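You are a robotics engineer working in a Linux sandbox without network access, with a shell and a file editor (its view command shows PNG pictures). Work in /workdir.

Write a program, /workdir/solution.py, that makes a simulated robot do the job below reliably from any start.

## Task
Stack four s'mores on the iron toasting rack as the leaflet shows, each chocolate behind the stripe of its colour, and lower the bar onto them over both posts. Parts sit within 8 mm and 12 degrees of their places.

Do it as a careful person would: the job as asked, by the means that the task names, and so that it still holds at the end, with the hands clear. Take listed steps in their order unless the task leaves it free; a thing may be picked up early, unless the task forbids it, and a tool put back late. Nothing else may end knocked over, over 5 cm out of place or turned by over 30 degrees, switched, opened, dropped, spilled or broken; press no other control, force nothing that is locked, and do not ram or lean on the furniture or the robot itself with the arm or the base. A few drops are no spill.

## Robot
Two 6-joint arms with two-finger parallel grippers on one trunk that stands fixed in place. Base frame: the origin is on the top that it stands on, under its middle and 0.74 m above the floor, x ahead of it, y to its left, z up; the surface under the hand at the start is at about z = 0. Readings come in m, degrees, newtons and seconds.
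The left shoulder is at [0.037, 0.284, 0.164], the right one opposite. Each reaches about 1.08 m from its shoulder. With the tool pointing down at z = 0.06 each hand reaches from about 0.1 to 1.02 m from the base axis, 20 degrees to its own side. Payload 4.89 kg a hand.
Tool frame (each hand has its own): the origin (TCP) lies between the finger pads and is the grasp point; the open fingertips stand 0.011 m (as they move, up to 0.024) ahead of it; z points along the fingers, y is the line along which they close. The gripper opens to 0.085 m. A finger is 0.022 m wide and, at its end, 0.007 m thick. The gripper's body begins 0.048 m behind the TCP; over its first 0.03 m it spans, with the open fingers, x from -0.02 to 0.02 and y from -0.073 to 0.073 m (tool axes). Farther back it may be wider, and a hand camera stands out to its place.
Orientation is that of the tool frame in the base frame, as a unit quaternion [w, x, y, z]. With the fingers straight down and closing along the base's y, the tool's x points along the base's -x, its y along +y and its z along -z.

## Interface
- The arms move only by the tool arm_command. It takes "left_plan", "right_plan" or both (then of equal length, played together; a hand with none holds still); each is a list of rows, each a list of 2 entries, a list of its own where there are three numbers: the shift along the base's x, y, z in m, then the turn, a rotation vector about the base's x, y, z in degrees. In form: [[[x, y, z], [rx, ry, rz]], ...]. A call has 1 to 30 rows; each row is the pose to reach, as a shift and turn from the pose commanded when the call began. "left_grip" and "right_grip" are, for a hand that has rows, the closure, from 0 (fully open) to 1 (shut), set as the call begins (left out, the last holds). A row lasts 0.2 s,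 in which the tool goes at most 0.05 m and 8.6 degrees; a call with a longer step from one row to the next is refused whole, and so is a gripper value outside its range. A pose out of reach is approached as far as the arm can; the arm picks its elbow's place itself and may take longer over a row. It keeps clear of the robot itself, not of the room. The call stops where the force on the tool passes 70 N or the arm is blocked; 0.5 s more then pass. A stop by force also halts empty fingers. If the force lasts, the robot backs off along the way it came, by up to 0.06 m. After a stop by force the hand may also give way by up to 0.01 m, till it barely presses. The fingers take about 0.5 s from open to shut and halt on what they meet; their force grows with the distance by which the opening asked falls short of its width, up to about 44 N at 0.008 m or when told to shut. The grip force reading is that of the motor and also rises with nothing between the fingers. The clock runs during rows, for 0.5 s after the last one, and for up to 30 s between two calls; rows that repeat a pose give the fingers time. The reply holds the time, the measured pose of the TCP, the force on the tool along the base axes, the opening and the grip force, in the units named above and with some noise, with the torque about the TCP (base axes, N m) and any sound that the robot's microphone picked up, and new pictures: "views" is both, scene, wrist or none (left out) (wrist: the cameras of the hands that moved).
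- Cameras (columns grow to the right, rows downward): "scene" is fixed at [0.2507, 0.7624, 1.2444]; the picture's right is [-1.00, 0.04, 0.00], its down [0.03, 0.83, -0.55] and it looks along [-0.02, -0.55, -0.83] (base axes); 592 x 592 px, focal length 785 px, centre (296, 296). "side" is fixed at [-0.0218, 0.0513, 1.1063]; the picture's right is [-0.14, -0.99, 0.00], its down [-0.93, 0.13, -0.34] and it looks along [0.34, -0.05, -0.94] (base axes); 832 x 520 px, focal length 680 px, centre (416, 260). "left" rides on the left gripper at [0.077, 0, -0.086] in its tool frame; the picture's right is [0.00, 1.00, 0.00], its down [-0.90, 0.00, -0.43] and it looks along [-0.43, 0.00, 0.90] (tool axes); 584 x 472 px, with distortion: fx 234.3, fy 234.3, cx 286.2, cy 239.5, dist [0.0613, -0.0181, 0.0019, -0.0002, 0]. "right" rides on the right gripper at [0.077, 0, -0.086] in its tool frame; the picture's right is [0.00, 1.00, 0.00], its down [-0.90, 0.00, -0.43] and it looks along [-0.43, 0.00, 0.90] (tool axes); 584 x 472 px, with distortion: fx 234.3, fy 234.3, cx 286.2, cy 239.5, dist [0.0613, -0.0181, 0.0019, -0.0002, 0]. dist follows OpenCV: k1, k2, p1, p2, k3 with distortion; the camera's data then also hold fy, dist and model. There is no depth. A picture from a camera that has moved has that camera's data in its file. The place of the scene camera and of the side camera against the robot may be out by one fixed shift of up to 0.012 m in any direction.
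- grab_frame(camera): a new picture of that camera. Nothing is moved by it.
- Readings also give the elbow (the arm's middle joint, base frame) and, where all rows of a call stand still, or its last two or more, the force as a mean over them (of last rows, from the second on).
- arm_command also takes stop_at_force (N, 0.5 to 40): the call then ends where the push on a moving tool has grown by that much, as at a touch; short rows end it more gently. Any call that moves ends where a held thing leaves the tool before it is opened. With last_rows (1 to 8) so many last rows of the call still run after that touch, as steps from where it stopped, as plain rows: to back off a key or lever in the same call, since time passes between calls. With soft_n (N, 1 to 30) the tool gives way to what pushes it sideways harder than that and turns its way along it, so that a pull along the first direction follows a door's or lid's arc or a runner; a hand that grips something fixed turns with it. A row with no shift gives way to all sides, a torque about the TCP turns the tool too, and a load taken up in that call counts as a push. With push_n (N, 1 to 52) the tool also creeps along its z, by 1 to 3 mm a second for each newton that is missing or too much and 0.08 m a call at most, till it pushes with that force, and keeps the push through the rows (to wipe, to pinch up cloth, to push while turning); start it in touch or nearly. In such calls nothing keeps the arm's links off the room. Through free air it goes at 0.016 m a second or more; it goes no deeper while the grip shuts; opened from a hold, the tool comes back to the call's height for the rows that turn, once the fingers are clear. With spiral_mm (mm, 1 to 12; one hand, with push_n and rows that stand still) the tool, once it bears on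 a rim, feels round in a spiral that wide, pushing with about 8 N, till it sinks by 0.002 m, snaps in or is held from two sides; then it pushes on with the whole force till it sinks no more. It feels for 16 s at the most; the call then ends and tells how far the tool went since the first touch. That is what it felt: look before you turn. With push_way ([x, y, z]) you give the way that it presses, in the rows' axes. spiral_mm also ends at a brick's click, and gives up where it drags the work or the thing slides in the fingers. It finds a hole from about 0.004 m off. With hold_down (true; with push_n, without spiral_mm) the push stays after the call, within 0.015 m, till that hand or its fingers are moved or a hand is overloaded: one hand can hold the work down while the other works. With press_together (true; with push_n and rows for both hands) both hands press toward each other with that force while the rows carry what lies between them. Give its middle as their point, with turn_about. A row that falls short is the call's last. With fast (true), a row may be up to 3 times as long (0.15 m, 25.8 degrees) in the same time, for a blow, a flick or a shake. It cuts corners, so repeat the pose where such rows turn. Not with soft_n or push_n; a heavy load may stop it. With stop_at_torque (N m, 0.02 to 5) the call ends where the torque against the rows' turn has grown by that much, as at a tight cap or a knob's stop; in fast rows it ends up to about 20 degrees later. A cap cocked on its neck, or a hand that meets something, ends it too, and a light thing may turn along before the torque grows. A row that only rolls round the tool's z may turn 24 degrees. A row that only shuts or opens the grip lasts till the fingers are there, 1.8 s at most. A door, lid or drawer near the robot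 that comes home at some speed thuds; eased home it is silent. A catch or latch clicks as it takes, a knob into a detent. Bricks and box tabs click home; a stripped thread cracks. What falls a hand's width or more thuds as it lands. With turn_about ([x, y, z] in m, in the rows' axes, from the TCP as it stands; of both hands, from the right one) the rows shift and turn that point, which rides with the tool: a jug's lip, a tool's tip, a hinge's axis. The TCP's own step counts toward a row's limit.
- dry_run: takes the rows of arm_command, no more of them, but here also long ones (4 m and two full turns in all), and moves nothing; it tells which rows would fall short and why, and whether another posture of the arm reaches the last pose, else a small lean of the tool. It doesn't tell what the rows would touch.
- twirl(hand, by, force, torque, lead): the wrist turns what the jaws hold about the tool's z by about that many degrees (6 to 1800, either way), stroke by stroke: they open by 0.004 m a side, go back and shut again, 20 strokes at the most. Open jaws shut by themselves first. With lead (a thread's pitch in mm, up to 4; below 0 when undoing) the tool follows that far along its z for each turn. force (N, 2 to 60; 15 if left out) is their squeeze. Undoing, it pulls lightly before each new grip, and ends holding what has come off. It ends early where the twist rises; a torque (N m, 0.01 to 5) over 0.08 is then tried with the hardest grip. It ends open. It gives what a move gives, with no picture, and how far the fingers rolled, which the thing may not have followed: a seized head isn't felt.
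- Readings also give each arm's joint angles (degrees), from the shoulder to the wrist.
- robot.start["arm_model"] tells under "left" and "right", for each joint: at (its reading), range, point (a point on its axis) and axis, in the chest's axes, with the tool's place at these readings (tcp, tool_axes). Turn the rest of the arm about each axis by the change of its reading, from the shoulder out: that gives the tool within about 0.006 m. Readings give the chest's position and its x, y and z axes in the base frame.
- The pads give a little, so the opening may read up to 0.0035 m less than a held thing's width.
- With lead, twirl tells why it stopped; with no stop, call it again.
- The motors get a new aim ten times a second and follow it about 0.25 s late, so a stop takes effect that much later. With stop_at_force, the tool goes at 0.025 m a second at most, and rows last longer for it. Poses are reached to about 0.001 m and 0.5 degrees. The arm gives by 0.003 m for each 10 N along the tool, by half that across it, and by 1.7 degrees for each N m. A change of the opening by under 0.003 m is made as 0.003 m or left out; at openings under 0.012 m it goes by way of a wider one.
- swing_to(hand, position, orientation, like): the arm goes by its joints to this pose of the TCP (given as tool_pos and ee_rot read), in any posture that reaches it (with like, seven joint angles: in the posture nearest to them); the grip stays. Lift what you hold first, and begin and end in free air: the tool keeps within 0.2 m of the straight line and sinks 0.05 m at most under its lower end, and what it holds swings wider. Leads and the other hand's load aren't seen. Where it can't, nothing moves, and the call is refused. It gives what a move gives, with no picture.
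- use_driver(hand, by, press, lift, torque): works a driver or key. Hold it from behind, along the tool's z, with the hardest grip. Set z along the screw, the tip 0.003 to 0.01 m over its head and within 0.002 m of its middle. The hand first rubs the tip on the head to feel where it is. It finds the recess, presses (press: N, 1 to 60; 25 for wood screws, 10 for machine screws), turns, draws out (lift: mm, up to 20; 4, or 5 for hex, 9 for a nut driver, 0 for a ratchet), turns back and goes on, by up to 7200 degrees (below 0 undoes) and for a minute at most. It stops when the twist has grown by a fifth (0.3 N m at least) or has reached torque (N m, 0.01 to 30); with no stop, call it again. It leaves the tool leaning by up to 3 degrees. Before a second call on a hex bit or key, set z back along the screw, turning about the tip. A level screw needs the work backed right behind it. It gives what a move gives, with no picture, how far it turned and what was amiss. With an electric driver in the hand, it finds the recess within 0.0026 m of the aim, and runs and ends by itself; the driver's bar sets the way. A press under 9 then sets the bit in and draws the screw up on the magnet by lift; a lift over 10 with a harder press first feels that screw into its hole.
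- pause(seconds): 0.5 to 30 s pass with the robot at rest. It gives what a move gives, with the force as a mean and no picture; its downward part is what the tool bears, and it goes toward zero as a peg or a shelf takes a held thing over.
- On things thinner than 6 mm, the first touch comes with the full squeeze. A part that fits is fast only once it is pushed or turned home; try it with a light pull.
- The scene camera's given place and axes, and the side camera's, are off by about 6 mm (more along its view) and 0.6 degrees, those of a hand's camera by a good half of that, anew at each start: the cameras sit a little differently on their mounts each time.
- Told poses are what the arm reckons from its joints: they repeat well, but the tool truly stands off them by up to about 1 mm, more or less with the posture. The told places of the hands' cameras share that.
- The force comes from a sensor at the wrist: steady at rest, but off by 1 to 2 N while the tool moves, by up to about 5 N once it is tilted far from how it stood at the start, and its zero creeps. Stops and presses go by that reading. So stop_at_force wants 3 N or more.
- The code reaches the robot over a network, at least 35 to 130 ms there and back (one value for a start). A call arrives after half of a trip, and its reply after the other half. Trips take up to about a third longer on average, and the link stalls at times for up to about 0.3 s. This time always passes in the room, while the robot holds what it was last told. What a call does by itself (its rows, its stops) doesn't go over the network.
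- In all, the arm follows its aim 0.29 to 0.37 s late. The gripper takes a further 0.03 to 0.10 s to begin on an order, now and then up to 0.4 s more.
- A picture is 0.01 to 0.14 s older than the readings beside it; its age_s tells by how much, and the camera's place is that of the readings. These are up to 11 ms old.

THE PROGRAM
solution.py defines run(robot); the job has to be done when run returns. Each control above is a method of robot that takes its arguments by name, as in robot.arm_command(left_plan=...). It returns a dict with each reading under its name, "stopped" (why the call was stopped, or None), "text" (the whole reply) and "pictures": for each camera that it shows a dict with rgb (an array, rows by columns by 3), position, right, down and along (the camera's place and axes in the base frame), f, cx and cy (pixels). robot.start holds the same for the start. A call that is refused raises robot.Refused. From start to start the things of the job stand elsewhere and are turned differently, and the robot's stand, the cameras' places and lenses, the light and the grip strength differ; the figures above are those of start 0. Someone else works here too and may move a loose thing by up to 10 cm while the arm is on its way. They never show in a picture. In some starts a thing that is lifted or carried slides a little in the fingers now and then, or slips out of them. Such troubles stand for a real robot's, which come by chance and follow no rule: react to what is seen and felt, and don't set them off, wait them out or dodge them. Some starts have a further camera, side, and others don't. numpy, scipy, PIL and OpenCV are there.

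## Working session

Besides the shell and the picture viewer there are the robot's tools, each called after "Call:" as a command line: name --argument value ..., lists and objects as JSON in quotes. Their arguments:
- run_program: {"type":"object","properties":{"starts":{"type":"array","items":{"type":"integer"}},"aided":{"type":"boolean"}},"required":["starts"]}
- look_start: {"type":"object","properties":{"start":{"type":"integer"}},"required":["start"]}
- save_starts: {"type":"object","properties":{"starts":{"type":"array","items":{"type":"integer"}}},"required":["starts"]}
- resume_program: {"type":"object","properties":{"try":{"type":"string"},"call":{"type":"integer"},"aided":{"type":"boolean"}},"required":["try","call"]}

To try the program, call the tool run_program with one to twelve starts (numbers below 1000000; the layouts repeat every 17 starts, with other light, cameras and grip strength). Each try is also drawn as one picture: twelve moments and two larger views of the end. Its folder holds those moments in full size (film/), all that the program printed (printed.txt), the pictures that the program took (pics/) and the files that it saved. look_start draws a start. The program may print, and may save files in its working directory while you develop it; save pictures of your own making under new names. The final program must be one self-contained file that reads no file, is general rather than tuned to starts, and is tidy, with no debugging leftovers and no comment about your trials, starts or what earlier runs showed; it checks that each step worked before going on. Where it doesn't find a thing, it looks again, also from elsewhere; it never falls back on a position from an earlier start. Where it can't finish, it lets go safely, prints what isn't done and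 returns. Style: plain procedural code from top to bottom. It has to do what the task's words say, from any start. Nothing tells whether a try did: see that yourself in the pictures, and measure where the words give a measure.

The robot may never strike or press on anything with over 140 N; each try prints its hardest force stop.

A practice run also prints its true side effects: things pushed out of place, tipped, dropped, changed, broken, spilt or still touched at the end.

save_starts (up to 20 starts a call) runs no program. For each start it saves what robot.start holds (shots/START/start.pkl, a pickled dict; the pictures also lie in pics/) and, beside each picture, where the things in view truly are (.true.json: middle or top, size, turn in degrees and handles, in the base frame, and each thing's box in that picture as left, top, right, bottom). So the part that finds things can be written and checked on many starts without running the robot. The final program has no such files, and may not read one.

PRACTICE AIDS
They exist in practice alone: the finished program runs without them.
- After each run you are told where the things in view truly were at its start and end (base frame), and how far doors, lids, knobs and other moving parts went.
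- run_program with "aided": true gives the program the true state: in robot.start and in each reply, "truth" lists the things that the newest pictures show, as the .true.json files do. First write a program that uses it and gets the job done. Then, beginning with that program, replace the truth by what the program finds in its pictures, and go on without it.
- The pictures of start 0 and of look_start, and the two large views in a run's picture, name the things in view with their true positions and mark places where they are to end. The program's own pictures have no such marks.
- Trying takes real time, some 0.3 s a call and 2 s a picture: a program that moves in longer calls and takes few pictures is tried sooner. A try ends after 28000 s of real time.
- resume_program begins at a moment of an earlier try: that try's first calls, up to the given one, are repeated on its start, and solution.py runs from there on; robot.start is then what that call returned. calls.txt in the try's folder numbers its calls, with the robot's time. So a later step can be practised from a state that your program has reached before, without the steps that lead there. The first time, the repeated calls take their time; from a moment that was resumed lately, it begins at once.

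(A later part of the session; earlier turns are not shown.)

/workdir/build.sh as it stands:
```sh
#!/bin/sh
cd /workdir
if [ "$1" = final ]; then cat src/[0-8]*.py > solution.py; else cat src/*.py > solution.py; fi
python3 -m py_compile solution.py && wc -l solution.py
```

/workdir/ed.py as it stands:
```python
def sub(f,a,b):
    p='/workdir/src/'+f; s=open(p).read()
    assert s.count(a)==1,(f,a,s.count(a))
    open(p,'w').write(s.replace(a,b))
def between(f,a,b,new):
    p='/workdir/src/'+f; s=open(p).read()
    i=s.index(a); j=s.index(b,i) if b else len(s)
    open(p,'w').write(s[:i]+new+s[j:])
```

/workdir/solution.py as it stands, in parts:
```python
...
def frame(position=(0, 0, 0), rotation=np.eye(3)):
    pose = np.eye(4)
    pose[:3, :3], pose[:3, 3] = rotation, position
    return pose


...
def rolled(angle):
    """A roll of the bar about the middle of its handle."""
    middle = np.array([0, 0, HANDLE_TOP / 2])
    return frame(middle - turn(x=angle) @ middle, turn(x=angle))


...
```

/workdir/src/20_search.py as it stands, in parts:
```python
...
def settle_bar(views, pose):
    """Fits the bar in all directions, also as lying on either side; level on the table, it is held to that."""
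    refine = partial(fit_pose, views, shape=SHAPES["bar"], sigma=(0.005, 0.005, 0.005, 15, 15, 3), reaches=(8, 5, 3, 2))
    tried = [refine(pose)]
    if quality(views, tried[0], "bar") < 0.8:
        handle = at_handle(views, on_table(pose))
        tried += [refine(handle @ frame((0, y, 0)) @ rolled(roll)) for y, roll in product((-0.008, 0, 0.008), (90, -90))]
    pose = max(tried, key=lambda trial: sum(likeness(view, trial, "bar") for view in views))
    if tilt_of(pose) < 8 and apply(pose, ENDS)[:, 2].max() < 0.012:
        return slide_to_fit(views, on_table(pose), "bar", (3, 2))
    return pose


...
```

```bash
cd /workdir && cat src/50_stack.py
```

```text
# ---------------------------------------------------------------- planning a move

GRIP = {"cracker": 0.0535, "chocolate": 0.0375, "marshmallow": 0.029, "bar": 0.008}
PLAY = 0.012
LEANS = (0, 12, -12, 22, -22, 32, -32, 40, -40, 48, -48)
OFFSETS = {"cracker": (0, 0.016, -0.016), "chocolate": (0, 0.011, -0.011), "marshmallow": (0,)}
HOVER, LANE = 0.04, 0.08
FINGER_END = lattice((0, 0.0065, -0.004), (0.022, 0.013, 0.008), 0.0045)


def seat(bay, layer):
    """Where a part belongs, in the rack's frame."""
    below = sum(HEIGHT[kind] for kind in LAYERS[:layer])
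    return frame((BAYS[bay], 0, PLATE_TOP + below + HEIGHT[LAYERS[layer]] / 2))


def suits(world, thing, bay):
    """Whether a part is the one that a bay needs next."""
    if LAYERS[len(world["stacks"][bay]):][:1] != (thing["kind"],):
        return False
    if thing["kind"] != "chocolate":
        return True
    return world["white_above"] is not None and (thing["shade"] > world["white_above"]) == world["white_bays"][bay]


def twins(pose, kind):
    """The poses in which a part fills the same room; the fingers are to close along the y axis of one of them."""
    if kind != "marshmallow" or tilt_of(pose) < 1:
        step = {"marshmallow": 30, "bar": 180}.get(kind, 90)
        return [pose @ frame(rotation=turn(z=yaw)) for yaw in range(0, 360, step)]
    level = np.cross((0, 0, 1), pose[:3, 2])
    level /= np.linalg.norm(level)
    return [frame(pose[:3, 3], np.column_stack([np.cross(y, z), y, z]))
            for z in (pose[:3, 2], -pose[:3, 2]) for y in (level, -level)]


def hold(kind, lean, offset=0.0):
    """The tool's pose in the frame of the part that it holds. The fingertips end above the part's underside."""
    axes = pointing_down(0, lean)
    if kind == "marshmallow":
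        tips = 0.005 * axes[:, 2]
    else:
        underside = 0.005 if kind == "bar" else -HEIGHT[kind] / 2
        tips = np.array([offset, 0, underside + 0.0005 + 0.011 * abs(axes[2, 0])])
    return frame(tips - tip_depth(WIDTH[kind]) * axes[:, 2], axes)


def digging(world, tool, kind):
    """How deep the ends of the fingers would stand in the floor."""
    ends = FINGER_END + (0, WIDTH[kind] / 2, tip_depth(WIDTH[kind]))
    ends = apply(tool, np.vstack([ends, ends * (1, -1, 1)]))
    return max((floor_under(world, ends) - ends[:, 2]).max(), 0)


def blocked(world, tool):
    """Whether the fingers have met something where they would stand with this pose."""
    tips = (0, 0, 0.022)
    return any(np.linalg.norm(apply(tool, tips) - apply(pose, tips)) < 0.007 and abs(tool[:3, 1] @ pose[:3, 1]) > 0.97
               for pose in world["blocked"])


def burden(world, hand, tool, kind, points):
    """How awkward it is for a hand to grip or free a part at this pose; infinite where it can't."""
    lean = np.degrees(np.arccos(np.clip(-tool[2, 2], -1, 1)))
    cost = strain(hand, tool) + (lean / 15) ** 2 if lean < 63 else np.inf
    if cost == np.inf or refused(world, hand, tool) or blocked(world, tool):
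        return np.inf
    room = clearance(tool, hand_boxes(WIDTH[kind], WIDTH[kind] + PLAY), points)
    depth = digging(world, tool, kind)
    return cost + 600 * max(0.007 - room, 0) + 2000 * depth if room > 0 and depth < 0.003 else np.inf


def ways(world, kind, pose, points, offsets, crosswise=None):
    """For each hand and hold, the cost and the best twin of a pose. The fingers had best close along crosswise."""
    best, poses = {}, twins(pose, kind)
    points = points[np.linalg.norm(points - pose[:3, 3], axis=1) < 0.36]
    for hand, lean, offset in product(SIDE, LEANS, offsets):
        grip = hold(kind, lean, offset)
        costs = [burden(world, hand, twin @ grip, kind, points) + 100 * abs(offset)
                 + (0 if crosswise is None else 3 - 3 * abs(twin[:3, 1] @ crosswise)) for twin in poses]
        best[hand, lean, offset] = min(costs), poses[int(np.argmin(costs))]
    return best


def best_job(world, things, goals):
    """The job that takes one of the things to a goal (bay and pose) and leaves the easiest rest; or None."""
    kind = things[0]["kind"]
    offsets = OFFSETS[kind] if len(things) == 1 else (0,)
    around = [obstacles(world, thing) for thing in things]
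    picks = [ways(world, kind, thing["pose"], points, offsets) for thing, points in zip(things, around)]
    jobs, costs = {}, np.full((len(things), len(goals)), 1000.0)
    for column, (bay, goal) in enumerate(goals):
        nearest = int(np.argmin([gap(thing["pose"], goal) for thing in things]))
        places = ways(world, kind, goal, around[nearest], offsets, goal[:3, 1])
        for row, (thing, pick) in enumerate(zip(things, picks)):
            totals = {way: pick[way][0] + places[way][0] + 0.5 * (way[0] != world["hand"]) for way in pick}
            hand, *grip = way = min(totals, key=totals.get)
            suited = bay is None or suits(world, thing, bay)
            if totals[way] < np.inf and suited and not covered(goal, kind, around[row]):
                costs[row, column] = totals[way]
                jobs[row, column] = {"thing": thing, "hand": hand, "hold": hold(kind, *grip), "from": pick[way][1],
                                     "to": places[way][1], "bay": bay}
    return jobs.get(min(zip(*linear_sum_assignment(costs)), key=lambda cell: costs[cell], default=None))


def plan(world, things, layer):
    """A job that brings one of some like things to its bay or, failing that, to a free spot to be gripped anew."""
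    kind = things[0]["kind"]
    bays = [(bay, world["rack"] @ seat(bay, layer)) for bay, stack in enumerate(world["stacks"])
            if len(stack) == layer and kind == LAYERS[layer]]
    job = best_job(world, things, bays)
    awkward = [thing for thing in things if strayed(world, kind, thing["pose"]) or tilt_of(thing["pose"]) > 1]
    if job is None and awkward:
        spots = [(None, pose) for name, pose in world["spots"] if name == kind and tilt_of(pose) < 1]
        return best_job(world, awkward, spots)
    return job


def loaded_boxes(kind, grip):
    """The boxes of a hand with one more for the part that it holds."""
    points = apply(inverse(grip), SOLIDS[kind])
    return np.concatenate([hand_boxes(WIDTH[kind], WIDTH[kind]), [[points.min(0), points.max(0)]]])


def in_lane(rack, side, grip, tool):
    """A pose of the tool, shifted so that the part it holds passes the rack on one side."""
    x, y, _ = apply(inverse(rack) @ tool @ inverse(grip), (0, 0, 0))
    return shifted(tool, side * rack[:3, 1] * max(0, LANE - side * y) * np.clip((0.28 - abs(x)) / 0.07, 0, 1))


def delivery(world, job, start, goal):
    """A path that takes the held thing to just above a goal, by a lane beside the stacks once they are tall."""
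    hand, thing, rack, end = job["hand"], job["thing"], world["rack"], goal @ job["hold"]
    boxes, points = loaded_boxes(thing["kind"], job["hold"]), obstacles(world, thing)
    x, y, _ = apply(inverse(rack) @ start @ inverse(job["hold"]), (0, 0, 0))
    sides = [np.copysign(1, y)] + [-np.copysign(1, y)] * int(abs(x) > POSTS[1])
    tall = job["bay"] is not None and len(world["stacks"][job["bay"]]) > 1
    for side, height in product(sides, (0.014, 0.025, HOVER)) if tall else ():
        hover = raised(end, height)
        entry = shifted(hover, side * LANE * rack[:3, 1])
        way_in = [entry] + straight(entry, hover)
        if all(strain(hand, pose) < 4 and clearance(pose, boxes, points) > 0.005 for pose in way_in):
            path = route(world, hand, start, entry, boxes, thing, partial(in_lane, rack, side, job["hold"]))
            if path:
                return path + way_in
    return route(world, hand, start, raised(end, HOVER), boxes, thing)


def can_do(world, job):
    """Whether the arm has a way to the part and on to its place; a pose that it lacks is noted as refused."""
    hand, first, last = job["hand"], job["from"] @ job["hold"], job["to"] @ job["hold"]
    take_turn(world, hand)
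    path = []
    for tool, leg in ((first, open_route(world, hand, raised(first, HOVER))),
                      (last, delivery(world, job, first, job["to"]))):
        if leg:
            path += thinned(leg) + [tool]
        if not leg or not passable(world, hand, path):
            world["refused"].append((hand, tool))
            return False
    return True


# ---------------------------------------------------------------- taking and leaving things

def attempts(world, pose, within=0.005):
    """How often a hand has set out for a part at this place, or to draw one there."""
    return sum(np.linalg.norm(other[:3, 3] - pose[:3, 3]) < within for other in world["attempts"])


def soft_opening(world, hand, aim):
    """An opening near aim that the fingers reach in one go, tried in the air: a second step dents soft food."""
    asked = aim
    for _ in range(6):
        landed = set_fingers(world, hand, asked)
        set_fingers(world, hand, WIDTH["marshmallow"] + PLAY)
        if -0.0007 < landed - asked < -0.00015:
            break
        asked = landed + 0.0003 if landed < aim + 0.0008 else landed - 0.0007
    return asked


def reach_down(world, job, pose):
    """Lowers the open fingers round a thing."""
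    kind, tool = job["thing"]["kind"], pose @ job["hold"]
    if lower(world, job["hand"], tool) > (0.008 if kind == "marshmallow" else 0.002):
        world["blocked"].append(tool)
        raise Trouble(f"the fingers met something beside the {kind}")


def close_on(world, job, pose, opening):
    """Grips the thing at this pose, which the fingers bring to their middle, and notes how it is held."""
    hand, thing = job["hand"], job["thing"]
    set_fingers(world, hand, opening)
    tool = tool_pose(world, hand)
    job["hold"] = inverse(shifted(pose, tool[:3, 1] * ((tool[:3, 3] - pose[:3, 3]) @ tool[:3, 1]))) @ tool
    job["back"], thing["pose"], world["job"], world["blocked"] = tool, pose, job, []
    if world["now"][hand + "_grasp_force"] < (0.25 if thing["kind"] == "marshmallow" else 2):
        raise Trouble(f"the fingers missed the {thing['kind']}")


def see_in_hand(view, job):
    """The pose of the thing between the fingers, or None where it isn't seen there."""
    kind, expected = job["thing"]["kind"], view["tool"] @ inverse(job["hold"])
    firm, slid = (fit_pose([view], expected, SHAPES[kind], (0.003, 0.003, z, 0, 0, 0), (8, 5, 3, 2))
                  for z in (0, 0.003))
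    as_firm, as_slid = likeness(view, firm, kind), likeness(view, slid, kind)
    if max(as_firm, as_slid) < 0.5:
        return None
    if kind == "marshmallow":
        # Squeezed, its outline tells its place less well than the grip does.
        return expected
    return slid if as_slid > as_firm + 0.12 else firm


def holding(world, job):
    """Whether the thing is still between the fingers; a marshmallow gives too little force to go by."""
    force = world["now"][job["hand"] + "_grasp_force"]
    if job["thing"]["kind"] == "marshmallow":
        return force > 0.6 or see_in_hand(look(world, job["hand"]), job) is not None
    return force > 2


def carry(world, job, goal):
    """Takes the held thing to just above a pose and gives the view from there."""
    hand, thing = job["hand"], job["thing"]
    path = delivery(world, job, tool_pose(world, hand), goal)
    if not path:
        raise Trouble(f"there is no clear way for the {thing['kind']}")
    move(world, {hand: path})
    if not holding(world, job):
        raise Trouble(f"the {thing['kind']} has slipped out of the fingers")
    return look(world, hand)


def let_go(world, job):
    """Opens the fingers and draws the hand up, and out from under the thing where one finger is below it."""
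    set_fingers(world, job["hand"], WIDTH[job["thing"]["kind"]] + PLAY)
    world["job"], tool = None, tool_pose(world, job["hand"])
    away = (0, 0, 1) - 1.5 * tool[2, 1] * tool[:3, 1]
    move(world, {job["hand"]: straight(tool, shifted(tool, HOVER * away), 0.01)})


# ---------------------------------------------------------------- stacking

def see_rack(world, view, held=()):
    """The rack's pose in a view from above it."""
    view = masked(view, stacked(world) + list(held))
    rack = fit_pose([view], world["rack"], SHAPES["rack"], (0.0005, 0.0005, 0, 0, 0, 0.1), (4, 3, 2))
    if likeness(view, rack, "rack") < 0.55 or gap(rack, world["rack"]) > 0.003:
        raise Trouble("the rack has moved")
    return rack


def see_again(view, pose, kind, within, least=0.55):
    """A part's pose in a view from close by, where it is about where it should be."""
    if not showing([view], pose, kind, 0.2):
        return pose
    score, seen = best_fit([view], pose, kind, 2.2 * within * (kind in HEIGHT))
    if score < least or gap(seen, pose) > within:
        raise Trouble(f"the {kind} is not where it was")
    return seen


def pick_up(world, job):
    """Looks at a part from above and from between the fingers, grips it, and draws it from under what covers it."""
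    hand, thing, kind = job["hand"], job["thing"], job["thing"]["kind"]
    others = food(world)
    world["attempts"].append(thing["pose"])
    thing["doubted"] = True
    travel(world, {hand: raised(job["from"] @ job["hold"], HOVER)}, WIDTH[kind] + PLAY)
    opening = GRIP[kind]
    if kind == "marshmallow":
        opening = soft_opening(world, hand, opening - 0.0008 * min(attempts(world, thing["pose"]) - 1, 3))
    view = uncovered(look(world, hand), others, job["from"], kind)
    pose = see_again(view, job["from"], kind, 0.01)
    pose = settle(clear_views(thing["views"], others, pose, kind) + [view], job["from"], kind)
    pose = see_again(view, min(twins(pose, kind), key=lambda twin: np.abs(twin - job["from"]).sum()), kind, 0.005)
    reach_down(world, job, pose)
    view = uncovered(look(world, hand), others, pose, kind)
    close_on(world, job, see_again(view, pose, kind, 0.004, 0.45), opening)
    points = solid_points(tops(world))
    ways_out = np.vstack([disc((0, 0, length / 2), length, 16) for length in np.arange(0, 0.04, 0.004)])
    way_out = next((way for way in ways_out if not covered(shifted(thing["pose"], way), kind, points, 0.004)), None)
    if way_out is not None and way_out.any():
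        move(world, {hand: straight(job["back"], shifted(job["back"], way_out), 0.003)})


def nearest_twin(goal, pose, kind):
    """The goal, turned about the vertical to that of its twins which is nearest to the pose."""
    off = wrap(yaw_of(pose) - yaw_of(goal))
    return goal @ frame(rotation=turn(z=off if kind == "marshmallow" else 90 * round(off / 90)))


def set_down(world, job, layer):
    """Carries the held part to its goal, sets it down there and notes its pose as seen afterwards."""
    hand, thing, kind = job["hand"], job["thing"], job["thing"]["kind"]
    view = carry(world, job, job["to"])
    pose = see_in_hand(view, job)
    if pose is None:
        raise Trouble(f"the {kind} has slid in the fingers")
    goal = job["to"] if job["bay"] is None else see_rack(world, view, [(kind, pose)]) @ seat(job["bay"], layer)
    goal = nearest_twin(goal, pose, kind)
    slide = max((view["tool"] @ inverse(job["hold"]))[2, 3] - pose[2, 3], 0)
    if lower(world, hand, raised(goal, 0.0005) @ inverse(raised(pose, slide)) @ view["tool"]) > slide + 0.004:
        raise Trouble(f"the {kind} met something above its place")
    thing["pose"] = goal
    let_go(world, job)
    view = look(world, hand)
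    thing.update(pose=see_again(view, goal, kind, 0.012), views=[view], doubted=False)


def accept(world, thing):
    """Counts a loose part as stacked if it sits well on a bay that needs it."""
    local = inverse(world["rack"]) @ thing["pose"]
    for bay, stack in enumerate(world["stacks"]):
        if suits(world, thing, bay):
            goal = seat(bay, len(stack))
            if (gap(local, goal) < 0.005 and abs(local[2, 3] - goal[2, 3]) < 0.003 and tilt_of(local) < 1
                    and (thing["kind"] == "marshmallow" or abs(wrap(yaw_of(local), 90)) < 7)):
                stack.append({"kind": thing["kind"], "seat": local})
                world["loose"] = [other for other in world["loose"] if other is not thing]


def layers_done(world):
    return min(len(stack) for stack in world["stacks"])


def over_the_bays(world, thing):
    points = solid_points(lying([thing]))
    return any(covered(world["rack"] @ seat(bay, 0), "cracker", points) for bay in range(len(BAYS)))


def first_stray(world, layer):
    """The highest of the strayed parts that are due or lie in the way, or None."""
    strays = [thing for thing in world["loose"] if strayed(world, thing["kind"], thing["pose"])
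              and (thing["kind"] == LAYERS[layer] or over_the_bays(world, thing)
                   or any(covered(other["pose"], other["kind"], solid_points(lying([thing])), -0.003)
                          for other in world["loose"] if other is not thing))]
    return max(strays, key=lambda thing: thing["pose"][2, 3], default=None)


def next_job(world, things, layer):
    """The next job with one of these things that an arm can do, or None."""
    for _ in range(150):
        job = plan(world, things, layer) if things else None
        if job is None or can_do(world, job):
            return job
    return None


def roomier_pose(world, thing):
    """A new pose that a part can be drawn to with few bumps, and where it is easy to grip."""
    kind, pose, points, options = thing["kind"], thing["pose"], obstacles(world, thing), []
    points = points[np.linalg.norm(points - pose[:3, 3], axis=1) < 0.25]
    shifts = np.vstack([disc((0, 0, 0), length) for length in (0.02, 0.04, 0.07)])
    for shift, twist in product(shifts, (0, 22, -22, 45, -45)):
        end, cost = nudged(pose, np.array([*shift, 0, 0, twist])), 30 * np.linalg.norm(shift) + abs(twist) / 30
        for step in straight(pose, end, 0.005):
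            body = apply(step, SOLIDS[kind])
            floor = floor_under(world, body)
            cost += 3 * (covered(step, kind, points, -0.001) or (floor - body[:, 2]).max() > 0.003)
        rest = frame((*end[:2, 3], floor.max() + HEIGHT[kind] / 2), turn(z=yaw_of(end)))
        cost += min(20, *(burden(world, hand, twin @ hold(kind, 0), kind, points)
                          for hand, twin in product(SIDE, twins(rest, kind))))
        options.append((cost + 20 * attempts(world, end, 0.015), end))
    return min(options, key=lambda option: option[0])[1]


def drag(world, thing):
    """Presses the fingertips lightly on a part that can't be gripped, and draws it to where there is more room."""
    kind, pose, end = thing["kind"], thing["pose"], roomier_pose(world, thing)
    opening, points, options = WIDTH[kind] / 2 - 0.004, obstacles(world, thing), []
    world["attempts"].append(end)
    thing["doubted"] = True
    for hand, yaw, ahead in product(SIDE, range(0, 360, 30), (0, WIDTH[kind] / 4)):
        tips = pose[:3, 3] + (end - pose)[:3, 3] * ahead / gap(end, pose) + (0, 0, HEIGHT[kind] / 2)
        first = raised(frame(tips, pointing_down(yaw)), tip_depth(opening))
        tools = first, end @ inverse(pose) @ first
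        cost = sum(strain(hand, tool) + 600 * max(0.007 - clearance(tool, hand_boxes(opening, opening), points), 0)
                   for tool in tools)
        options.append((cost + 100 * ahead, hand, tools))
    cost, hand, tools = min(options, key=lambda option: option[0])
    if cost == np.inf:
        raise Trouble(f"neither arm reaches the {kind}")
    take_turn(world, hand)
    travel(world, {hand: raised(tools[0], HOVER)}, opening)
    touch = lower(world, hand, raised(tools[0], -0.004)) - 0.004
    first, last = (raised(tool, touch) for tool in tools)
    follow(world, {hand: [first] * 3 + straight(first, last, 0.004) + [last]}, push_n=4)
    lift(world, hand, HOVER)


def stack_layer(world):
    """Puts the next layer on all four bays. A strayed part goes first, and the table is surveyed again after it."""
    layer = layers_done(world)
    while layers_done(world) == layer:
        stray = first_stray(world, layer)
        things = [stray] if stray else [thing for thing in world["loose"] if thing["kind"] == LAYERS[layer]]
        job = None if stray and attempts(world, stray["pose"]) > 2 else next_job(world, things, layer)
        if job:
            pick_up(world, job)
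            set_down(world, job, layer)
            accept(world, job["thing"])
        elif stray:
            drag(world, stray)
        else:
            world["blocked"].clear()
            raise Trouble(f"no {LAYERS[layer]} can be brought to the rack")
        if stray:
            return
```

```bash
cd /workdir && cat > /tmp/a.py <<'EOF'
from ed import *
sub("20_search.py",
"""        tried += [refine(handle @ frame((0, y, 0)) @ rolled(roll)) for y, roll in product((-0.008, 0, 0.008), (90, -90))]""",
"""        tried += [refine(handle @ frame((0, y, 0)) @ rolled(roll)) for y in (-0.008, 0, 0.008) for roll in (90, -90)]""")
EOF
python3 - < /tmp/a.py; ./build.sh final && awk 'length > 120 {print FILENAME": "FNR": "length}' solution.py; cp -r src src_bak6; sed -n 15,30p solution.py; sed -n 80,90p solution.py
```

```text
1764 solution.py


class Trouble(Exception):
    """A step did not go as it should."""

# ---------------------------------------------------------------- the things (sizes in m)

def box(centre, size):
    return np.array(list(product((-0.5, 0.5), repeat=3))) * size + centre


def slab(x, y, length, width, top):
    return box((x, y, top / 2), (length, width, top))


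def disc(centre, radius, count=12):
    + [(disc((x, 0, EYE_TOP), 0.0048), ANY, 0.002) for x in POSTS],
    "eyes": [(disc((x, 0, EYE_TOP), 0.0048, 24), ANY, 0.0012) for x in POSTS],
    "leaflet": [(np.array([(0, -0.21, 0), (0, 0.21, 0), (0.137, -0.21, 0.265), (0.137, 0.21, 0.265)]), LIGHT, 0.008)],
}
# ---------------------------------------------------------------- poses

def frame(position=(0, 0, 0), rotation=np.eye(3)):
    pose = np.eye(4)
    pose[:3, :3], pose[:3, 3] = rotation, position
    return pose
```

Call:
run_program --starts '[156,157,158,159,160,161,162,163,164]' --aided false

```text
start 156: the program ran to its end; ended at 817 s after 342 calls; force stops 0; side effects: none; picture: runs/028_start156/film.png
truly, at the start (base frame, m): iron toasting rack middle [0.283, -0.019, 0.038], turned -90.0 degrees; graham cracker middle [0.346, 0.284, 0.018], turned -96.0 degrees; graham cracker middle [0.348, 0.36, 0.018], turned -90.0 degrees; graham cracker middle [0.25, 0.267, 0.018], turned -93.0 degrees; graham cracker middle [0.262, 0.364, 0.018], turned -94.0 degrees; graham cracker middle [0.341, -0.271, 0.018], turned -92.0 degrees; graham cracker middle [0.339, -0.361, 0.018], turned -85.0 degrees; graham cracker middle [0.259, -0.263, 0.018], turned -95.0 degrees; graham cracker middle [0.247, -0.349, 0.018], turned -90.0 degrees; milk chocolate square middle [0.435, 0.12, 0.019], turned -90.0 degrees; white chocolate square middle [0.435, 0.28, 0.019], turned -95.0 degrees; milk chocolate square middle [0.436, 0.201, 0.019], turned -94.0 degrees; white chocolate square middle [0.435, 0.34, 0.019], turned -90.0 degrees; marshmallow middle [0.43, 0.025, 0.015], turned 9.0 degrees; marshmallow middle [0.158, -0.23, 0.015], turned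 74.0 degrees; marshmallow middle [0.477, -0.15, 0.019], turned -174.0 degrees
truly, at the end (base frame, m): iron toasting rack middle [0.283, -0.019, 0.038], turned -90.0 degrees; graham cracker middle [0.29, -0.138, 0.009], turned 90.0 degrees; graham cracker middle [0.289, 0.022, 0.009], turned 180.0 degrees; graham cracker middle [0.289, 0.022, 0.052], turned 180.0 degrees; graham cracker middle [0.288, -0.058, 0.052], turned 180.0 degrees; graham cracker middle [0.288, 0.101, 0.009], turned -89.0 degrees; graham cracker middle [0.29, -0.058, 0.009], turned -90.0 degrees; graham cracker middle [0.289, -0.139, 0.052], turned -90.0 degrees; graham cracker middle [0.289, 0.103, 0.052], turned 179.0 degrees; milk chocolate square middle [0.289, 0.102, 0.016], turned 0.0 degrees; white chocolate square middle [0.29, -0.138, 0.016], turned 90.0 degrees; milk chocolate square middle [0.288, -0.058, 0.016], turned -179.0 degrees; white chocolate square middle [0.29, 0.022, 0.016], turned 91.0 degrees; marshmallow middle [0.289, -0.059, 0.034], turned -85.0 degrees; marshmallow middle [0.288, 0.021, 0.034], turned -79.0 degrees; marshmallow middle [0.29, 0.101, 0.034], turned -83.0 degrees
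The four s'mores are stacked and the bar is on them.

start 157: the program ran to its end; ended at 830 s after 348 calls; force stops 0; side effects: none; picture: runs/028_start157/film.png
truly, at the start (base frame, m): iron toasting rack middle [0.27, 0.1, 0.038], turned -90.0 degrees; graham cracker middle [0.338, 0.365, 0.018], turned -96.0 degrees; graham cracker middle [0.338, 0.446, 0.018], turned -91.0 degrees; graham cracker middle [0.262, 0.366, 0.018], turned -86.0 degrees; graham cracker middle [0.253, 0.459, 0.018], turned -91.0 degrees; graham cracker middle [0.343, -0.185, 0.018], turned -93.0 degrees; graham cracker middle [0.341, -0.262, 0.018], turned -95.0 degrees; graham cracker middle [0.258, -0.165, 0.018], turned -84.0 degrees; graham cracker middle [0.248, -0.258, 0.018], turned -98.0 degrees; milk chocolate square middle [0.435, 0.22, 0.019], turned -90.0 degrees; white chocolate square middle [0.435, 0.367, 0.019], turned -90.0 degrees; milk chocolate square middle [0.434, 0.298, 0.019], turned -85.0 degrees; white chocolate square middle [0.438, 0.432, 0.019], turned -91.0 degrees; marshmallow middle [0.427, 0.069, 0.015], turned 0.0 degrees; marshmallow middle [0.18, -0.033, 0.015], turned 34.0 degrees; marshmallow middle [0.479, 0.094, 0.015], turned -25.0 degrees
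truly, at the end (base frame, m): iron toasting rack middle [0.27, 0.1, 0.038], turned -90.0 degrees; graham cracker middle [0.275, 0.22, 0.009], turned 0.0 degrees; graham cracker middle [0.276, 0.139, 0.052], turned 90.0 degrees; graham cracker middle [0.275, 0.059, 0.052], turned 180.0 degrees; graham cracker middle [0.275, 0.22, 0.052], turned -180.0 degrees; graham cracker middle [0.275, -0.02, 0.009], turned 90.0 degrees; graham cracker middle [0.275, 0.141, 0.009], turned -90.0 degrees; graham cracker middle [0.275, 0.061, 0.009], turned 1.0 degrees; graham cracker middle [0.275, -0.02, 0.052], turned -90.0 degrees; milk chocolate square middle [0.276, 0.221, 0.016], turned 1.0 degrees; white chocolate square middle [0.276, 0.139, 0.016], turned 178.0 degrees; milk chocolate square middle [0.277, 0.06, 0.016], turned -179.0 degrees; white chocolate square middle [0.276, -0.02, 0.016], turned -179.0 degrees; marshmallow middle [0.275, -0.021, 0.034], turned -91.0 degrees; marshmallow middle [0.275, 0.22, 0.034], turned 82.0 degrees; marshmallow middle [0.276, 0.059, 0.034], turned -109.0 degrees
The four s'mores are stacked and the bar is on them.

start 158: the program ran to its end; ended at 862 s after 358 calls; force stops 0; side effects: none; picture: runs/028_start158/film.png
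truly, at the start (base frame, m): iron toasting rack middle [0.167, 0.051, 0.038], turned -105.0 degrees; graham cracker middle [0.339, 0.331, 0.018], turned -92.0 degrees; graham cracker middle [0.342, 0.408, 0.018], turned -87.0 degrees; graham cracker middle [0.253, 0.321, 0.018], turned -88.0 degrees; graham cracker middle [0.251, 0.409, 0.018], turned -97.0 degrees; graham cracker middle [0.347, -0.232, 0.018], turned -95.0 degrees; graham cracker middle [0.341, -0.309, 0.018], turned -89.0 degrees; graham cracker middle [0.247, -0.227, 0.018], turned -83.0 degrees; graham cracker middle [0.246, -0.306, 0.018], turned -94.0 degrees; milk chocolate square middle [0.435, 0.171, 0.019], turned -90.0 degrees; white chocolate square middle [0.435, 0.317, 0.019], turned -90.0 degrees; milk chocolate square middle [0.435, 0.244, 0.019], turned -90.0 degrees; white chocolate square middle [0.435, 0.39, 0.019], turned -90.0 degrees; marshmallow middle [0.448, -0.219, 0.023], turned -20.0 degrees; marshmallow middle [0.497, -0.023, 0.015], turned 50.0 degrees; marshmallow middle [0.455, 0.063, 0.015], turned 36.0 degrees
truly, at the end (base frame, m): iron toasting rack middle [0.167, 0.051, 0.038], turned -105.0 degrees; graham cracker middle [0.205, 0.166, 0.009], turned 75.0 degrees; graham cracker middle [0.203, 0.165, 0.052], turned -105.0 degrees; graham cracker middle [0.141, -0.066, 0.009], turned 165.0 degrees; graham cracker middle [0.141, -0.066, 0.052], turned 165.0 degrees; graham cracker middle [0.162, 0.011, 0.009], turned -106.0 degrees; graham cracker middle [0.183, 0.088, 0.009], turned -105.0 degrees; graham cracker middle [0.183, 0.088, 0.052], turned 75.0 degrees; graham cracker middle [0.162, 0.011, 0.052], turned -15.0 degrees; milk chocolate square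 middle [0.163, 0.011, 0.016], turned 165.0 degrees; white chocolate square middle [0.184, 0.089, 0.016], turned 165.0 degrees; milk chocolate square middle [0.205, 0.165, 0.016], turned -15.0 degrees; white chocolate square middle [0.141, -0.066, 0.016], turned -105.0 degrees; marshmallow middle [0.14, -0.067, 0.034], turned -82.0 degrees; marshmallow middle [0.183, 0.09, 0.034], turned 121.0 degrees; marshmallow middle [0.161, 0.012, 0.034], turned 103.0 degrees
The four s'mores are stacked and the bar is on them.

start 159: the program ran to its end; ended at 927 s after 387 calls; force stops 1, the hardest at 70 N; side effects: none; picture: runs/028_start159/film.png
truly, at the start (base frame, m): iron toasting rack middle [0.266, 0.096, 0.038], turned -91.0 degrees; graham cracker middle [0.339, 0.362, 0.018], turned -87.0 degrees; graham cracker middle [0.347, 0.452, 0.018], turned -93.0 degrees; graham cracker middle [0.262, 0.364, 0.018], turned -80.0 degrees; graham cracker middle [0.255, 0.46, 0.018], turned -90.0 degrees; graham cracker middle [0.336, -0.162, 0.018], turned -84.0 degrees; graham cracker middle [0.334, -0.24, 0.018], turned -93.0 degrees; graham cracker middle [0.254, -0.173, 0.018], turned -86.0 degrees; graham cracker middle [0.255, -0.267, 0.018], turned -98.0 degrees; milk chocolate square middle [0.435, 0.22, 0.019], turned -90.0 degrees; white chocolate square middle [0.435, 0.367, 0.019], turned -90.0 degrees; milk chocolate square middle [0.435, 0.294, 0.019], turned -90.0 degrees; white chocolate square middle [0.435, 0.44, 0.019], turned -90.0 degrees; marshmallow middle [0.17, 0.054, 0.015], turned -43.0 degrees; marshmallow middle [0.426, 0.109, 0.015], turned -178.0 degrees; marshmallow middle [0.56, -0.164, 0.015], turned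 5.0 degrees
truly, at the end (base frame, m): iron toasting rack middle [0.266, 0.096, 0.038], turned -91.0 degrees; graham cracker middle [0.269, -0.024, 0.009], turned 178.0 degrees; graham cracker middle [0.272, 0.216, 0.009], turned 89.0 degrees; graham cracker middle [0.27, 0.055, 0.052], turned 179.0 degrees; graham cracker middle [0.273, 0.216, 0.052], turned 179.0 degrees; graham cracker middle [0.272, 0.136, 0.052], turned -1.0 degrees; graham cracker middle [0.272, 0.136, 0.009], turned -91.0 degrees; graham cracker middle [0.27, 0.056, 0.009], turned 0.0 degrees; graham cracker middle [0.269, -0.025, 0.052], turned 179.0 degrees; milk chocolate square middle [0.271, 0.057, 0.016], turned 179.0 degrees; white chocolate square middle [0.27, -0.023, 0.016], turned 179.0 degrees; milk chocolate square middle [0.273, 0.216, 0.016], turned 0.0 degrees; white chocolate square middle [0.273, 0.137, 0.016], turned 179.0 degrees; marshmallow middle [0.273, 0.217, 0.034], turned -15.0 degrees; marshmallow middle [0.27, 0.055, 0.034], turned 90.0 degrees; marshmallow middle [0.269, -0.026, 0.034], turned -89.0 degrees
Looking again, as the cracker is not where it was.
The four s'mores are stacked and the bar is on them.

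start 160: the program ran to its end; ended at 1942 s after 807 calls; force stops 0; side effects: none; picture: runs/028_start160/film.png
truly, at the start (base frame, m): iron toasting rack middle [0.152, -0.021, 0.038], turned 78.0 degrees; graham cracker middle [0.344, 0.272, 0.018], turned -85.0 degrees; graham cracker middle [0.333, 0.359, 0.018], turned -87.0 degrees; graham cracker middle [0.249, 0.277, 0.018], turned -91.0 degrees; graham cracker middle [0.249, 0.352, 0.018], turned -94.0 degrees; graham cracker middle [0.338, -0.278, 0.018], turned -97.0 degrees; graham cracker middle [0.338, -0.369, 0.018], turned -97.0 degrees; graham cracker middle [0.248, -0.284, 0.018], turned -82.0 degrees; graham cracker middle [0.261, -0.372, 0.018], turned -88.0 degrees; milk chocolate square middle [0.434, 0.137, 0.019], turned -87.0 degrees; white chocolate square middle [0.435, 0.267, 0.019], turned -90.0 degrees; milk chocolate square middle [0.435, 0.193, 0.019], turned -90.0 degrees; white chocolate square middle [0.433, 0.332, 0.019], turned -89.0 degrees; marshmallow middle [0.494, -0.31, 0.016], turned 87.0 degrees; marshmallow middle [0.421, -0.009, 0.015], turned 14.0 degrees; marshmallow middle [0.479, -0.017, 0.015], turned 51.0 degrees
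truly, at the end (base frame, m): iron toasting rack middle [0.152, -0.021, 0.038], turned 78.0 degrees; graham cracker middle [0.123, -0.137, 0.052], turned -11.0 degrees; graham cracker middle [0.139, -0.059, 0.052], turned 79.0 degrees; graham cracker middle [0.155, 0.02, 0.009], turned 79.0 degrees; graham cracker middle [0.139, -0.059, 0.009], turned 168.0 degrees; graham cracker middle [0.171, 0.098, 0.052], turned -101.0 degrees; graham cracker middle [0.171, 0.097, 0.009], turned -12.0 degrees; graham cracker middle [0.154, 0.02, 0.052], turned -101.0 degrees; graham cracker middle [0.124, -0.136, 0.009], turned -11.0 degrees; white chocolate square middle [0.14, -0.058, 0.016], turned 78.0 degrees; milk chocolate square middle [0.156, 0.019, 0.016], turned -11.0 degrees; white chocolate square middle [0.172, 0.098, 0.016], turned -11.0 degrees; marshmallow middle [0.122, -0.138, 0.034], turned 89.0 degrees; marshmallow middle [0.155, 0.019, 0.034], turned 61.0 degrees; marshmallow middle [0.138, -0.059, 0.034], turned 166.0 degrees; marshmallow middle [0.17, 0.098, 0.034], turned 112.0 degrees
Looking again, as there is no clear way for the arm.
Looking again, as the cracker has slid in the fingers.
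The four s'mores are stacked and the bar is on them.

start 161: the program ran to its end; ended at 851 s after 353 calls; force stops 0; side effects: none; picture: runs/028_start161/film.png
truly, at the start (base frame, m): iron toasting rack middle [0.274, -0.017, 0.038], turned -90.0 degrees; graham cracker middle [0.335, 0.285, 0.018], turned -89.0 degrees; graham cracker middle [0.336, 0.359, 0.018], turned -91.0 degrees; graham cracker middle [0.261, 0.258, 0.018], turned -87.0 degrees; graham cracker middle [0.248, 0.358, 0.018], turned -95.0 degrees; graham cracker middle [0.341, -0.271, 0.018], turned -92.0 degrees; graham cracker middle [0.337, -0.356, 0.018], turned -82.0 degrees; graham cracker middle [0.256, -0.263, 0.018], turned -97.0 degrees; graham cracker middle [0.253, -0.364, 0.018], turned -99.0 degrees; milk chocolate square middle [0.435, 0.12, 0.019], turned -90.0 degrees; white chocolate square middle [0.438, 0.259, 0.019], turned -94.0 degrees; milk chocolate square middle [0.437, 0.197, 0.019], turned -90.0 degrees; white chocolate square middle [0.435, 0.34, 0.019], turned -90.0 degrees; marshmallow middle [0.127, -0.133, 0.015], turned -29.0 degrees; marshmallow middle [0.45, -0.144, 0.023], turned 14.0 degrees; marshmallow middle [0.37, -0.454, 0.015], turned 86.0 degrees
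truly, at the end (base frame, m): iron toasting rack middle [0.274, -0.017, 0.038], turned -90.0 degrees; graham cracker middle [0.279, 0.102, 0.009], turned 0.0 degrees; graham cracker middle [0.279, 0.022, 0.009], turned 90.0 degrees; graham cracker middle [0.279, -0.058, 0.052], turned -180.0 degrees; graham cracker middle [0.279, 0.103, 0.052], turned -180.0 degrees; graham cracker middle [0.279, -0.138, 0.009], turned 180.0 degrees; graham cracker middle [0.279, -0.057, 0.009], turned -90.0 degrees; graham cracker middle [0.279, -0.137, 0.052], turned -90.0 degrees; graham cracker middle [0.279, 0.023, 0.052], turned 179.0 degrees; milk chocolate square middle [0.28, 0.104, 0.016], turned 0.0 degrees; white chocolate square middle [0.28, -0.137, 0.016], turned 89.0 degrees; milk chocolate square middle [0.28, -0.055, 0.016], turned -180.0 degrees; white chocolate square middle [0.28, 0.023, 0.016], turned -179.0 degrees; marshmallow middle [0.28, -0.136, 0.034], turned -83.0 degrees; marshmallow middle [0.28, -0.057, 0.034], turned -67.0 degrees; marshmallow middle [0.28, 0.103, 0.034], turned 168.0 degrees
The four s'mores are stacked and the bar is on them.

start 162: the program ran to its end; ended at 849 s after 362 calls; force stops 0; side effects: none; picture: runs/028_start162/film.png
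truly, at the start (base frame, m): iron toasting rack middle [0.251, 0.204, 0.038], turned -86.0 degrees; graham cracker middle [0.347, 0.464, 0.018], turned -91.0 degrees; graham cracker middle [0.335, 0.55, 0.018], turned -84.0 degrees; graham cracker middle [0.258, 0.471, 0.018], turned -79.0 degrees; graham cracker middle [0.251, 0.56, 0.018], turned -85.0 degrees; graham cracker middle [0.337, -0.06, 0.018], turned -84.0 degrees; graham cracker middle [0.334, -0.16, 0.018], turned -85.0 degrees; graham cracker middle [0.253, -0.071, 0.018], turned -88.0 degrees; graham cracker middle [0.248, -0.165, 0.018], turned -95.0 degrees; milk chocolate square middle [0.435, 0.321, 0.019], turned -90.0 degrees; white chocolate square middle [0.434, 0.478, 0.019], turned -90.0 degrees; milk chocolate square middle [0.434, 0.398, 0.019], turned -86.0 degrees; white chocolate square middle [0.433, 0.535, 0.019], turned -90.0 degrees; marshmallow middle [0.426, 0.199, 0.015], turned 13.0 degrees; marshmallow middle [0.353, -0.256, 0.015], turned -74.0 degrees; marshmallow middle [0.556, -0.164, 0.015], turned -90.0 degrees
truly, at the end (base frame, m): iron toasting rack middle [0.251, 0.204, 0.038], turned -86.0 degrees; graham cracker middle [0.253, 0.243, 0.009], turned 94.0 degrees; graham cracker middle [0.259, 0.165, 0.052], turned -176.0 degrees; graham cracker middle [0.247, 0.323, 0.052], turned -176.0 degrees; graham cracker middle [0.253, 0.244, 0.052], turned -176.0 degrees; graham cracker middle [0.265, 0.084, 0.009], turned -175.0 degrees; graham cracker middle [0.247, 0.324, 0.009], turned -176.0 degrees; graham cracker middle [0.265, 0.084, 0.052], turned -176.0 degrees; graham cracker middle [0.259, 0.165, 0.009], turned -86.0 degrees; milk chocolate square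 middle [0.26, 0.164, 0.016], turned -175.0 degrees; white chocolate square middle [0.266, 0.084, 0.016], turned 93.0 degrees; milk chocolate square middle [0.248, 0.324, 0.016], turned -176.0 degrees; white chocolate square middle [0.255, 0.244, 0.016], turned 5.0 degrees; marshmallow middle [0.259, 0.164, 0.034], turned -68.0 degrees; marshmallow middle [0.253, 0.246, 0.034], turned -164.0 degrees; marshmallow middle [0.266, 0.084, 0.034], turned -180.0 degrees
The four s'mores are stacked and the bar is on them.

start 163: the program ran to its end; ended at 864 s after 358 calls; force stops 0; side effects: none; picture: runs/028_start163/film.png
truly, at the start (base frame, m): iron toasting rack middle [0.226, 0.043, 0.038], turned -90.0 degrees; graham cracker middle [0.295, 0.328, 0.018], turned -92.0 degrees; graham cracker middle [0.296, 0.416, 0.018], turned -95.0 degrees; graham cracker middle [0.201, 0.329, 0.018], turned -97.0 degrees; graham cracker middle [0.203, 0.409, 0.018], turned -91.0 degrees; graham cracker middle [0.293, -0.221, 0.018], turned -83.0 degrees; graham cracker middle [0.29, -0.301, 0.018], turned -81.0 degrees; graham cracker middle [0.199, -0.213, 0.018], turned -85.0 degrees; graham cracker middle [0.206, -0.306, 0.018], turned -94.0 degrees; milk chocolate square middle [0.385, 0.171, 0.019], turned -90.0 degrees; white chocolate square middle [0.385, 0.317, 0.019], turned -90.0 degrees; milk chocolate square middle [0.385, 0.244, 0.019], turned -90.0 degrees; white chocolate square middle [0.388, 0.381, 0.019], turned -89.0 degrees; marshmallow middle [0.133, -0.05, 0.015], turned 167.0 degrees; marshmallow middle [0.363, -0.291, 0.023], turned -31.0 degrees; marshmallow middle [0.394, 0.052, 0.015], turned 76.0 degrees
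truly, at the end (base frame, m): iron toasting rack middle [0.226, 0.043, 0.038], turned -90.0 degrees; graham cracker middle [0.231, 0.163, 0.009], turned -179.0 degrees; graham cracker middle [0.231, 0.162, 0.052], turned 180.0 degrees; graham cracker middle [0.232, 0.083, 0.052], turned 180.0 degrees; graham cracker middle [0.231, 0.002, 0.052], turned 180.0 degrees; graham cracker middle [0.232, 0.083, 0.009], turned 0.0 degrees; graham cracker middle [0.232, 0.003, 0.009], turned 180.0 degrees; graham cracker middle [0.231, -0.076, 0.009], turned -90.0 degrees; graham cracker middle [0.231, -0.075, 0.052], turned -90.0 degrees; milk chocolate square middle [0.232, 0.163, 0.016], turned -179.0 degrees; white chocolate square middle [0.232, -0.077, 0.016], turned -180.0 degrees; milk chocolate square middle [0.232, 0.004, 0.016], turned -179.0 degrees; white chocolate square middle [0.232, 0.083, 0.016], turned -178.0 degrees; marshmallow middle [0.232, 0.081, 0.034], turned -97.0 degrees; marshmallow middle [0.231, 0.002, 0.034], turned -116.0 degrees; marshmallow middle [0.232, -0.078, 0.034], turned -16.0 degrees
The four s'mores are stacked and the bar is on them.

start 164: the program ran to its end; ended at 1063 s after 457 calls; force stops 0; side effects: none; picture: runs/028_start164/film.png
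truly, at the start (base frame, m): iron toasting rack middle [0.226, 0.019, 0.038], turned -94.0 degrees; graham cracker middle [0.341, 0.271, 0.018], turned -92.0 degrees; graham cracker middle [0.34, 0.371, 0.018], turned -85.0 degrees; graham cracker middle [0.262, 0.271, 0.018], turned -80.0 degrees; graham cracker middle [0.25, 0.369, 0.018], turned -99.0 degrees; graham cracker middle [0.345, -0.264, 0.018], turned -92.0 degrees; graham cracker middle [0.337, -0.365, 0.018], turned -102.0 degrees; graham cracker middle [0.263, -0.262, 0.018], turned -93.0 degrees; graham cracker middle [0.253, -0.359, 0.018], turned -91.0 degrees; milk chocolate square middle [0.436, 0.126, 0.019], turned -87.0 degrees; white chocolate square middle [0.433, 0.254, 0.019], turned -87.0 degrees; milk chocolate square middle [0.435, 0.193, 0.019], turned -90.0 degrees; white chocolate square middle [0.438, 0.333, 0.019], turned -95.0 degrees; marshmallow middle [0.491, -0.05, 0.015], turned 29.0 degrees; marshmallow middle [0.432, 0.038, 0.015], turned 130.0 degrees; marshmallow middle [0.434, -0.164, 0.023], turned -119.0 degrees
truly, at the end (base frame, m): iron toasting rack middle [0.226, 0.019, 0.038], turned -94.0 degrees; graham cracker middle [0.228, -0.021, 0.009], turned -3.0 degrees; graham cracker middle [0.223, -0.101, 0.009], turned 87.0 degrees; graham cracker middle [0.224, -0.101, 0.052], turned 87.0 degrees; graham cracker middle [0.238, 0.138, 0.052], turned 176.0 degrees; graham cracker middle [0.238, 0.138, 0.009], turned -3.0 degrees; graham cracker middle [0.233, 0.059, 0.009], turned 86.0 degrees; graham cracker middle [0.228, -0.022, 0.052], turned 176.0 degrees; graham cracker middle [0.233, 0.059, 0.052], turned -3.0 degrees; milk chocolate square middle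 [0.229, -0.021, 0.016], turned 176.0 degrees; white chocolate square middle [0.224, -0.101, 0.016], turned 87.0 degrees; milk chocolate square middle [0.239, 0.139, 0.016], turned 177.0 degrees; white chocolate square middle [0.233, 0.059, 0.016], turned 86.0 degrees; marshmallow middle [0.238, 0.137, 0.034], turned -63.0 degrees; marshmallow middle [0.233, 0.057, 0.034], turned 36.0 degrees; marshmallow middle [0.229, -0.023, 0.034], turned 145.0 degrees
Looking again, as the arm was stopped in row 7 (right hand): the held thing left the tool; the commanded pose is now the measured one.
Looking again, as the arm was stopped in row 20 (left hand): the held thing left the tool; the commanded pose is now the measured one.
The four s'mores are stacked and the bar is on them.
```

```bash
cd /workdir; ls runs/028_start159; head -5 runs/028_start159/calls.txt | cut -c1-400; grep -n -i "force" runs/028_start159/calls.txt | grep -v stop_at_force | head; wc -l runs/028_start159/calls.txt
```

```text
calls.txt
film
film.png
pics
printed.txt
solution.py
1 3.0 s arm_command
2 3.1 s grab_frame
3 3.2 s grab_frame
4 7.0 s arm_command
5 7.1 s grab_frame
387 runs/028_start159/calls.txt
```

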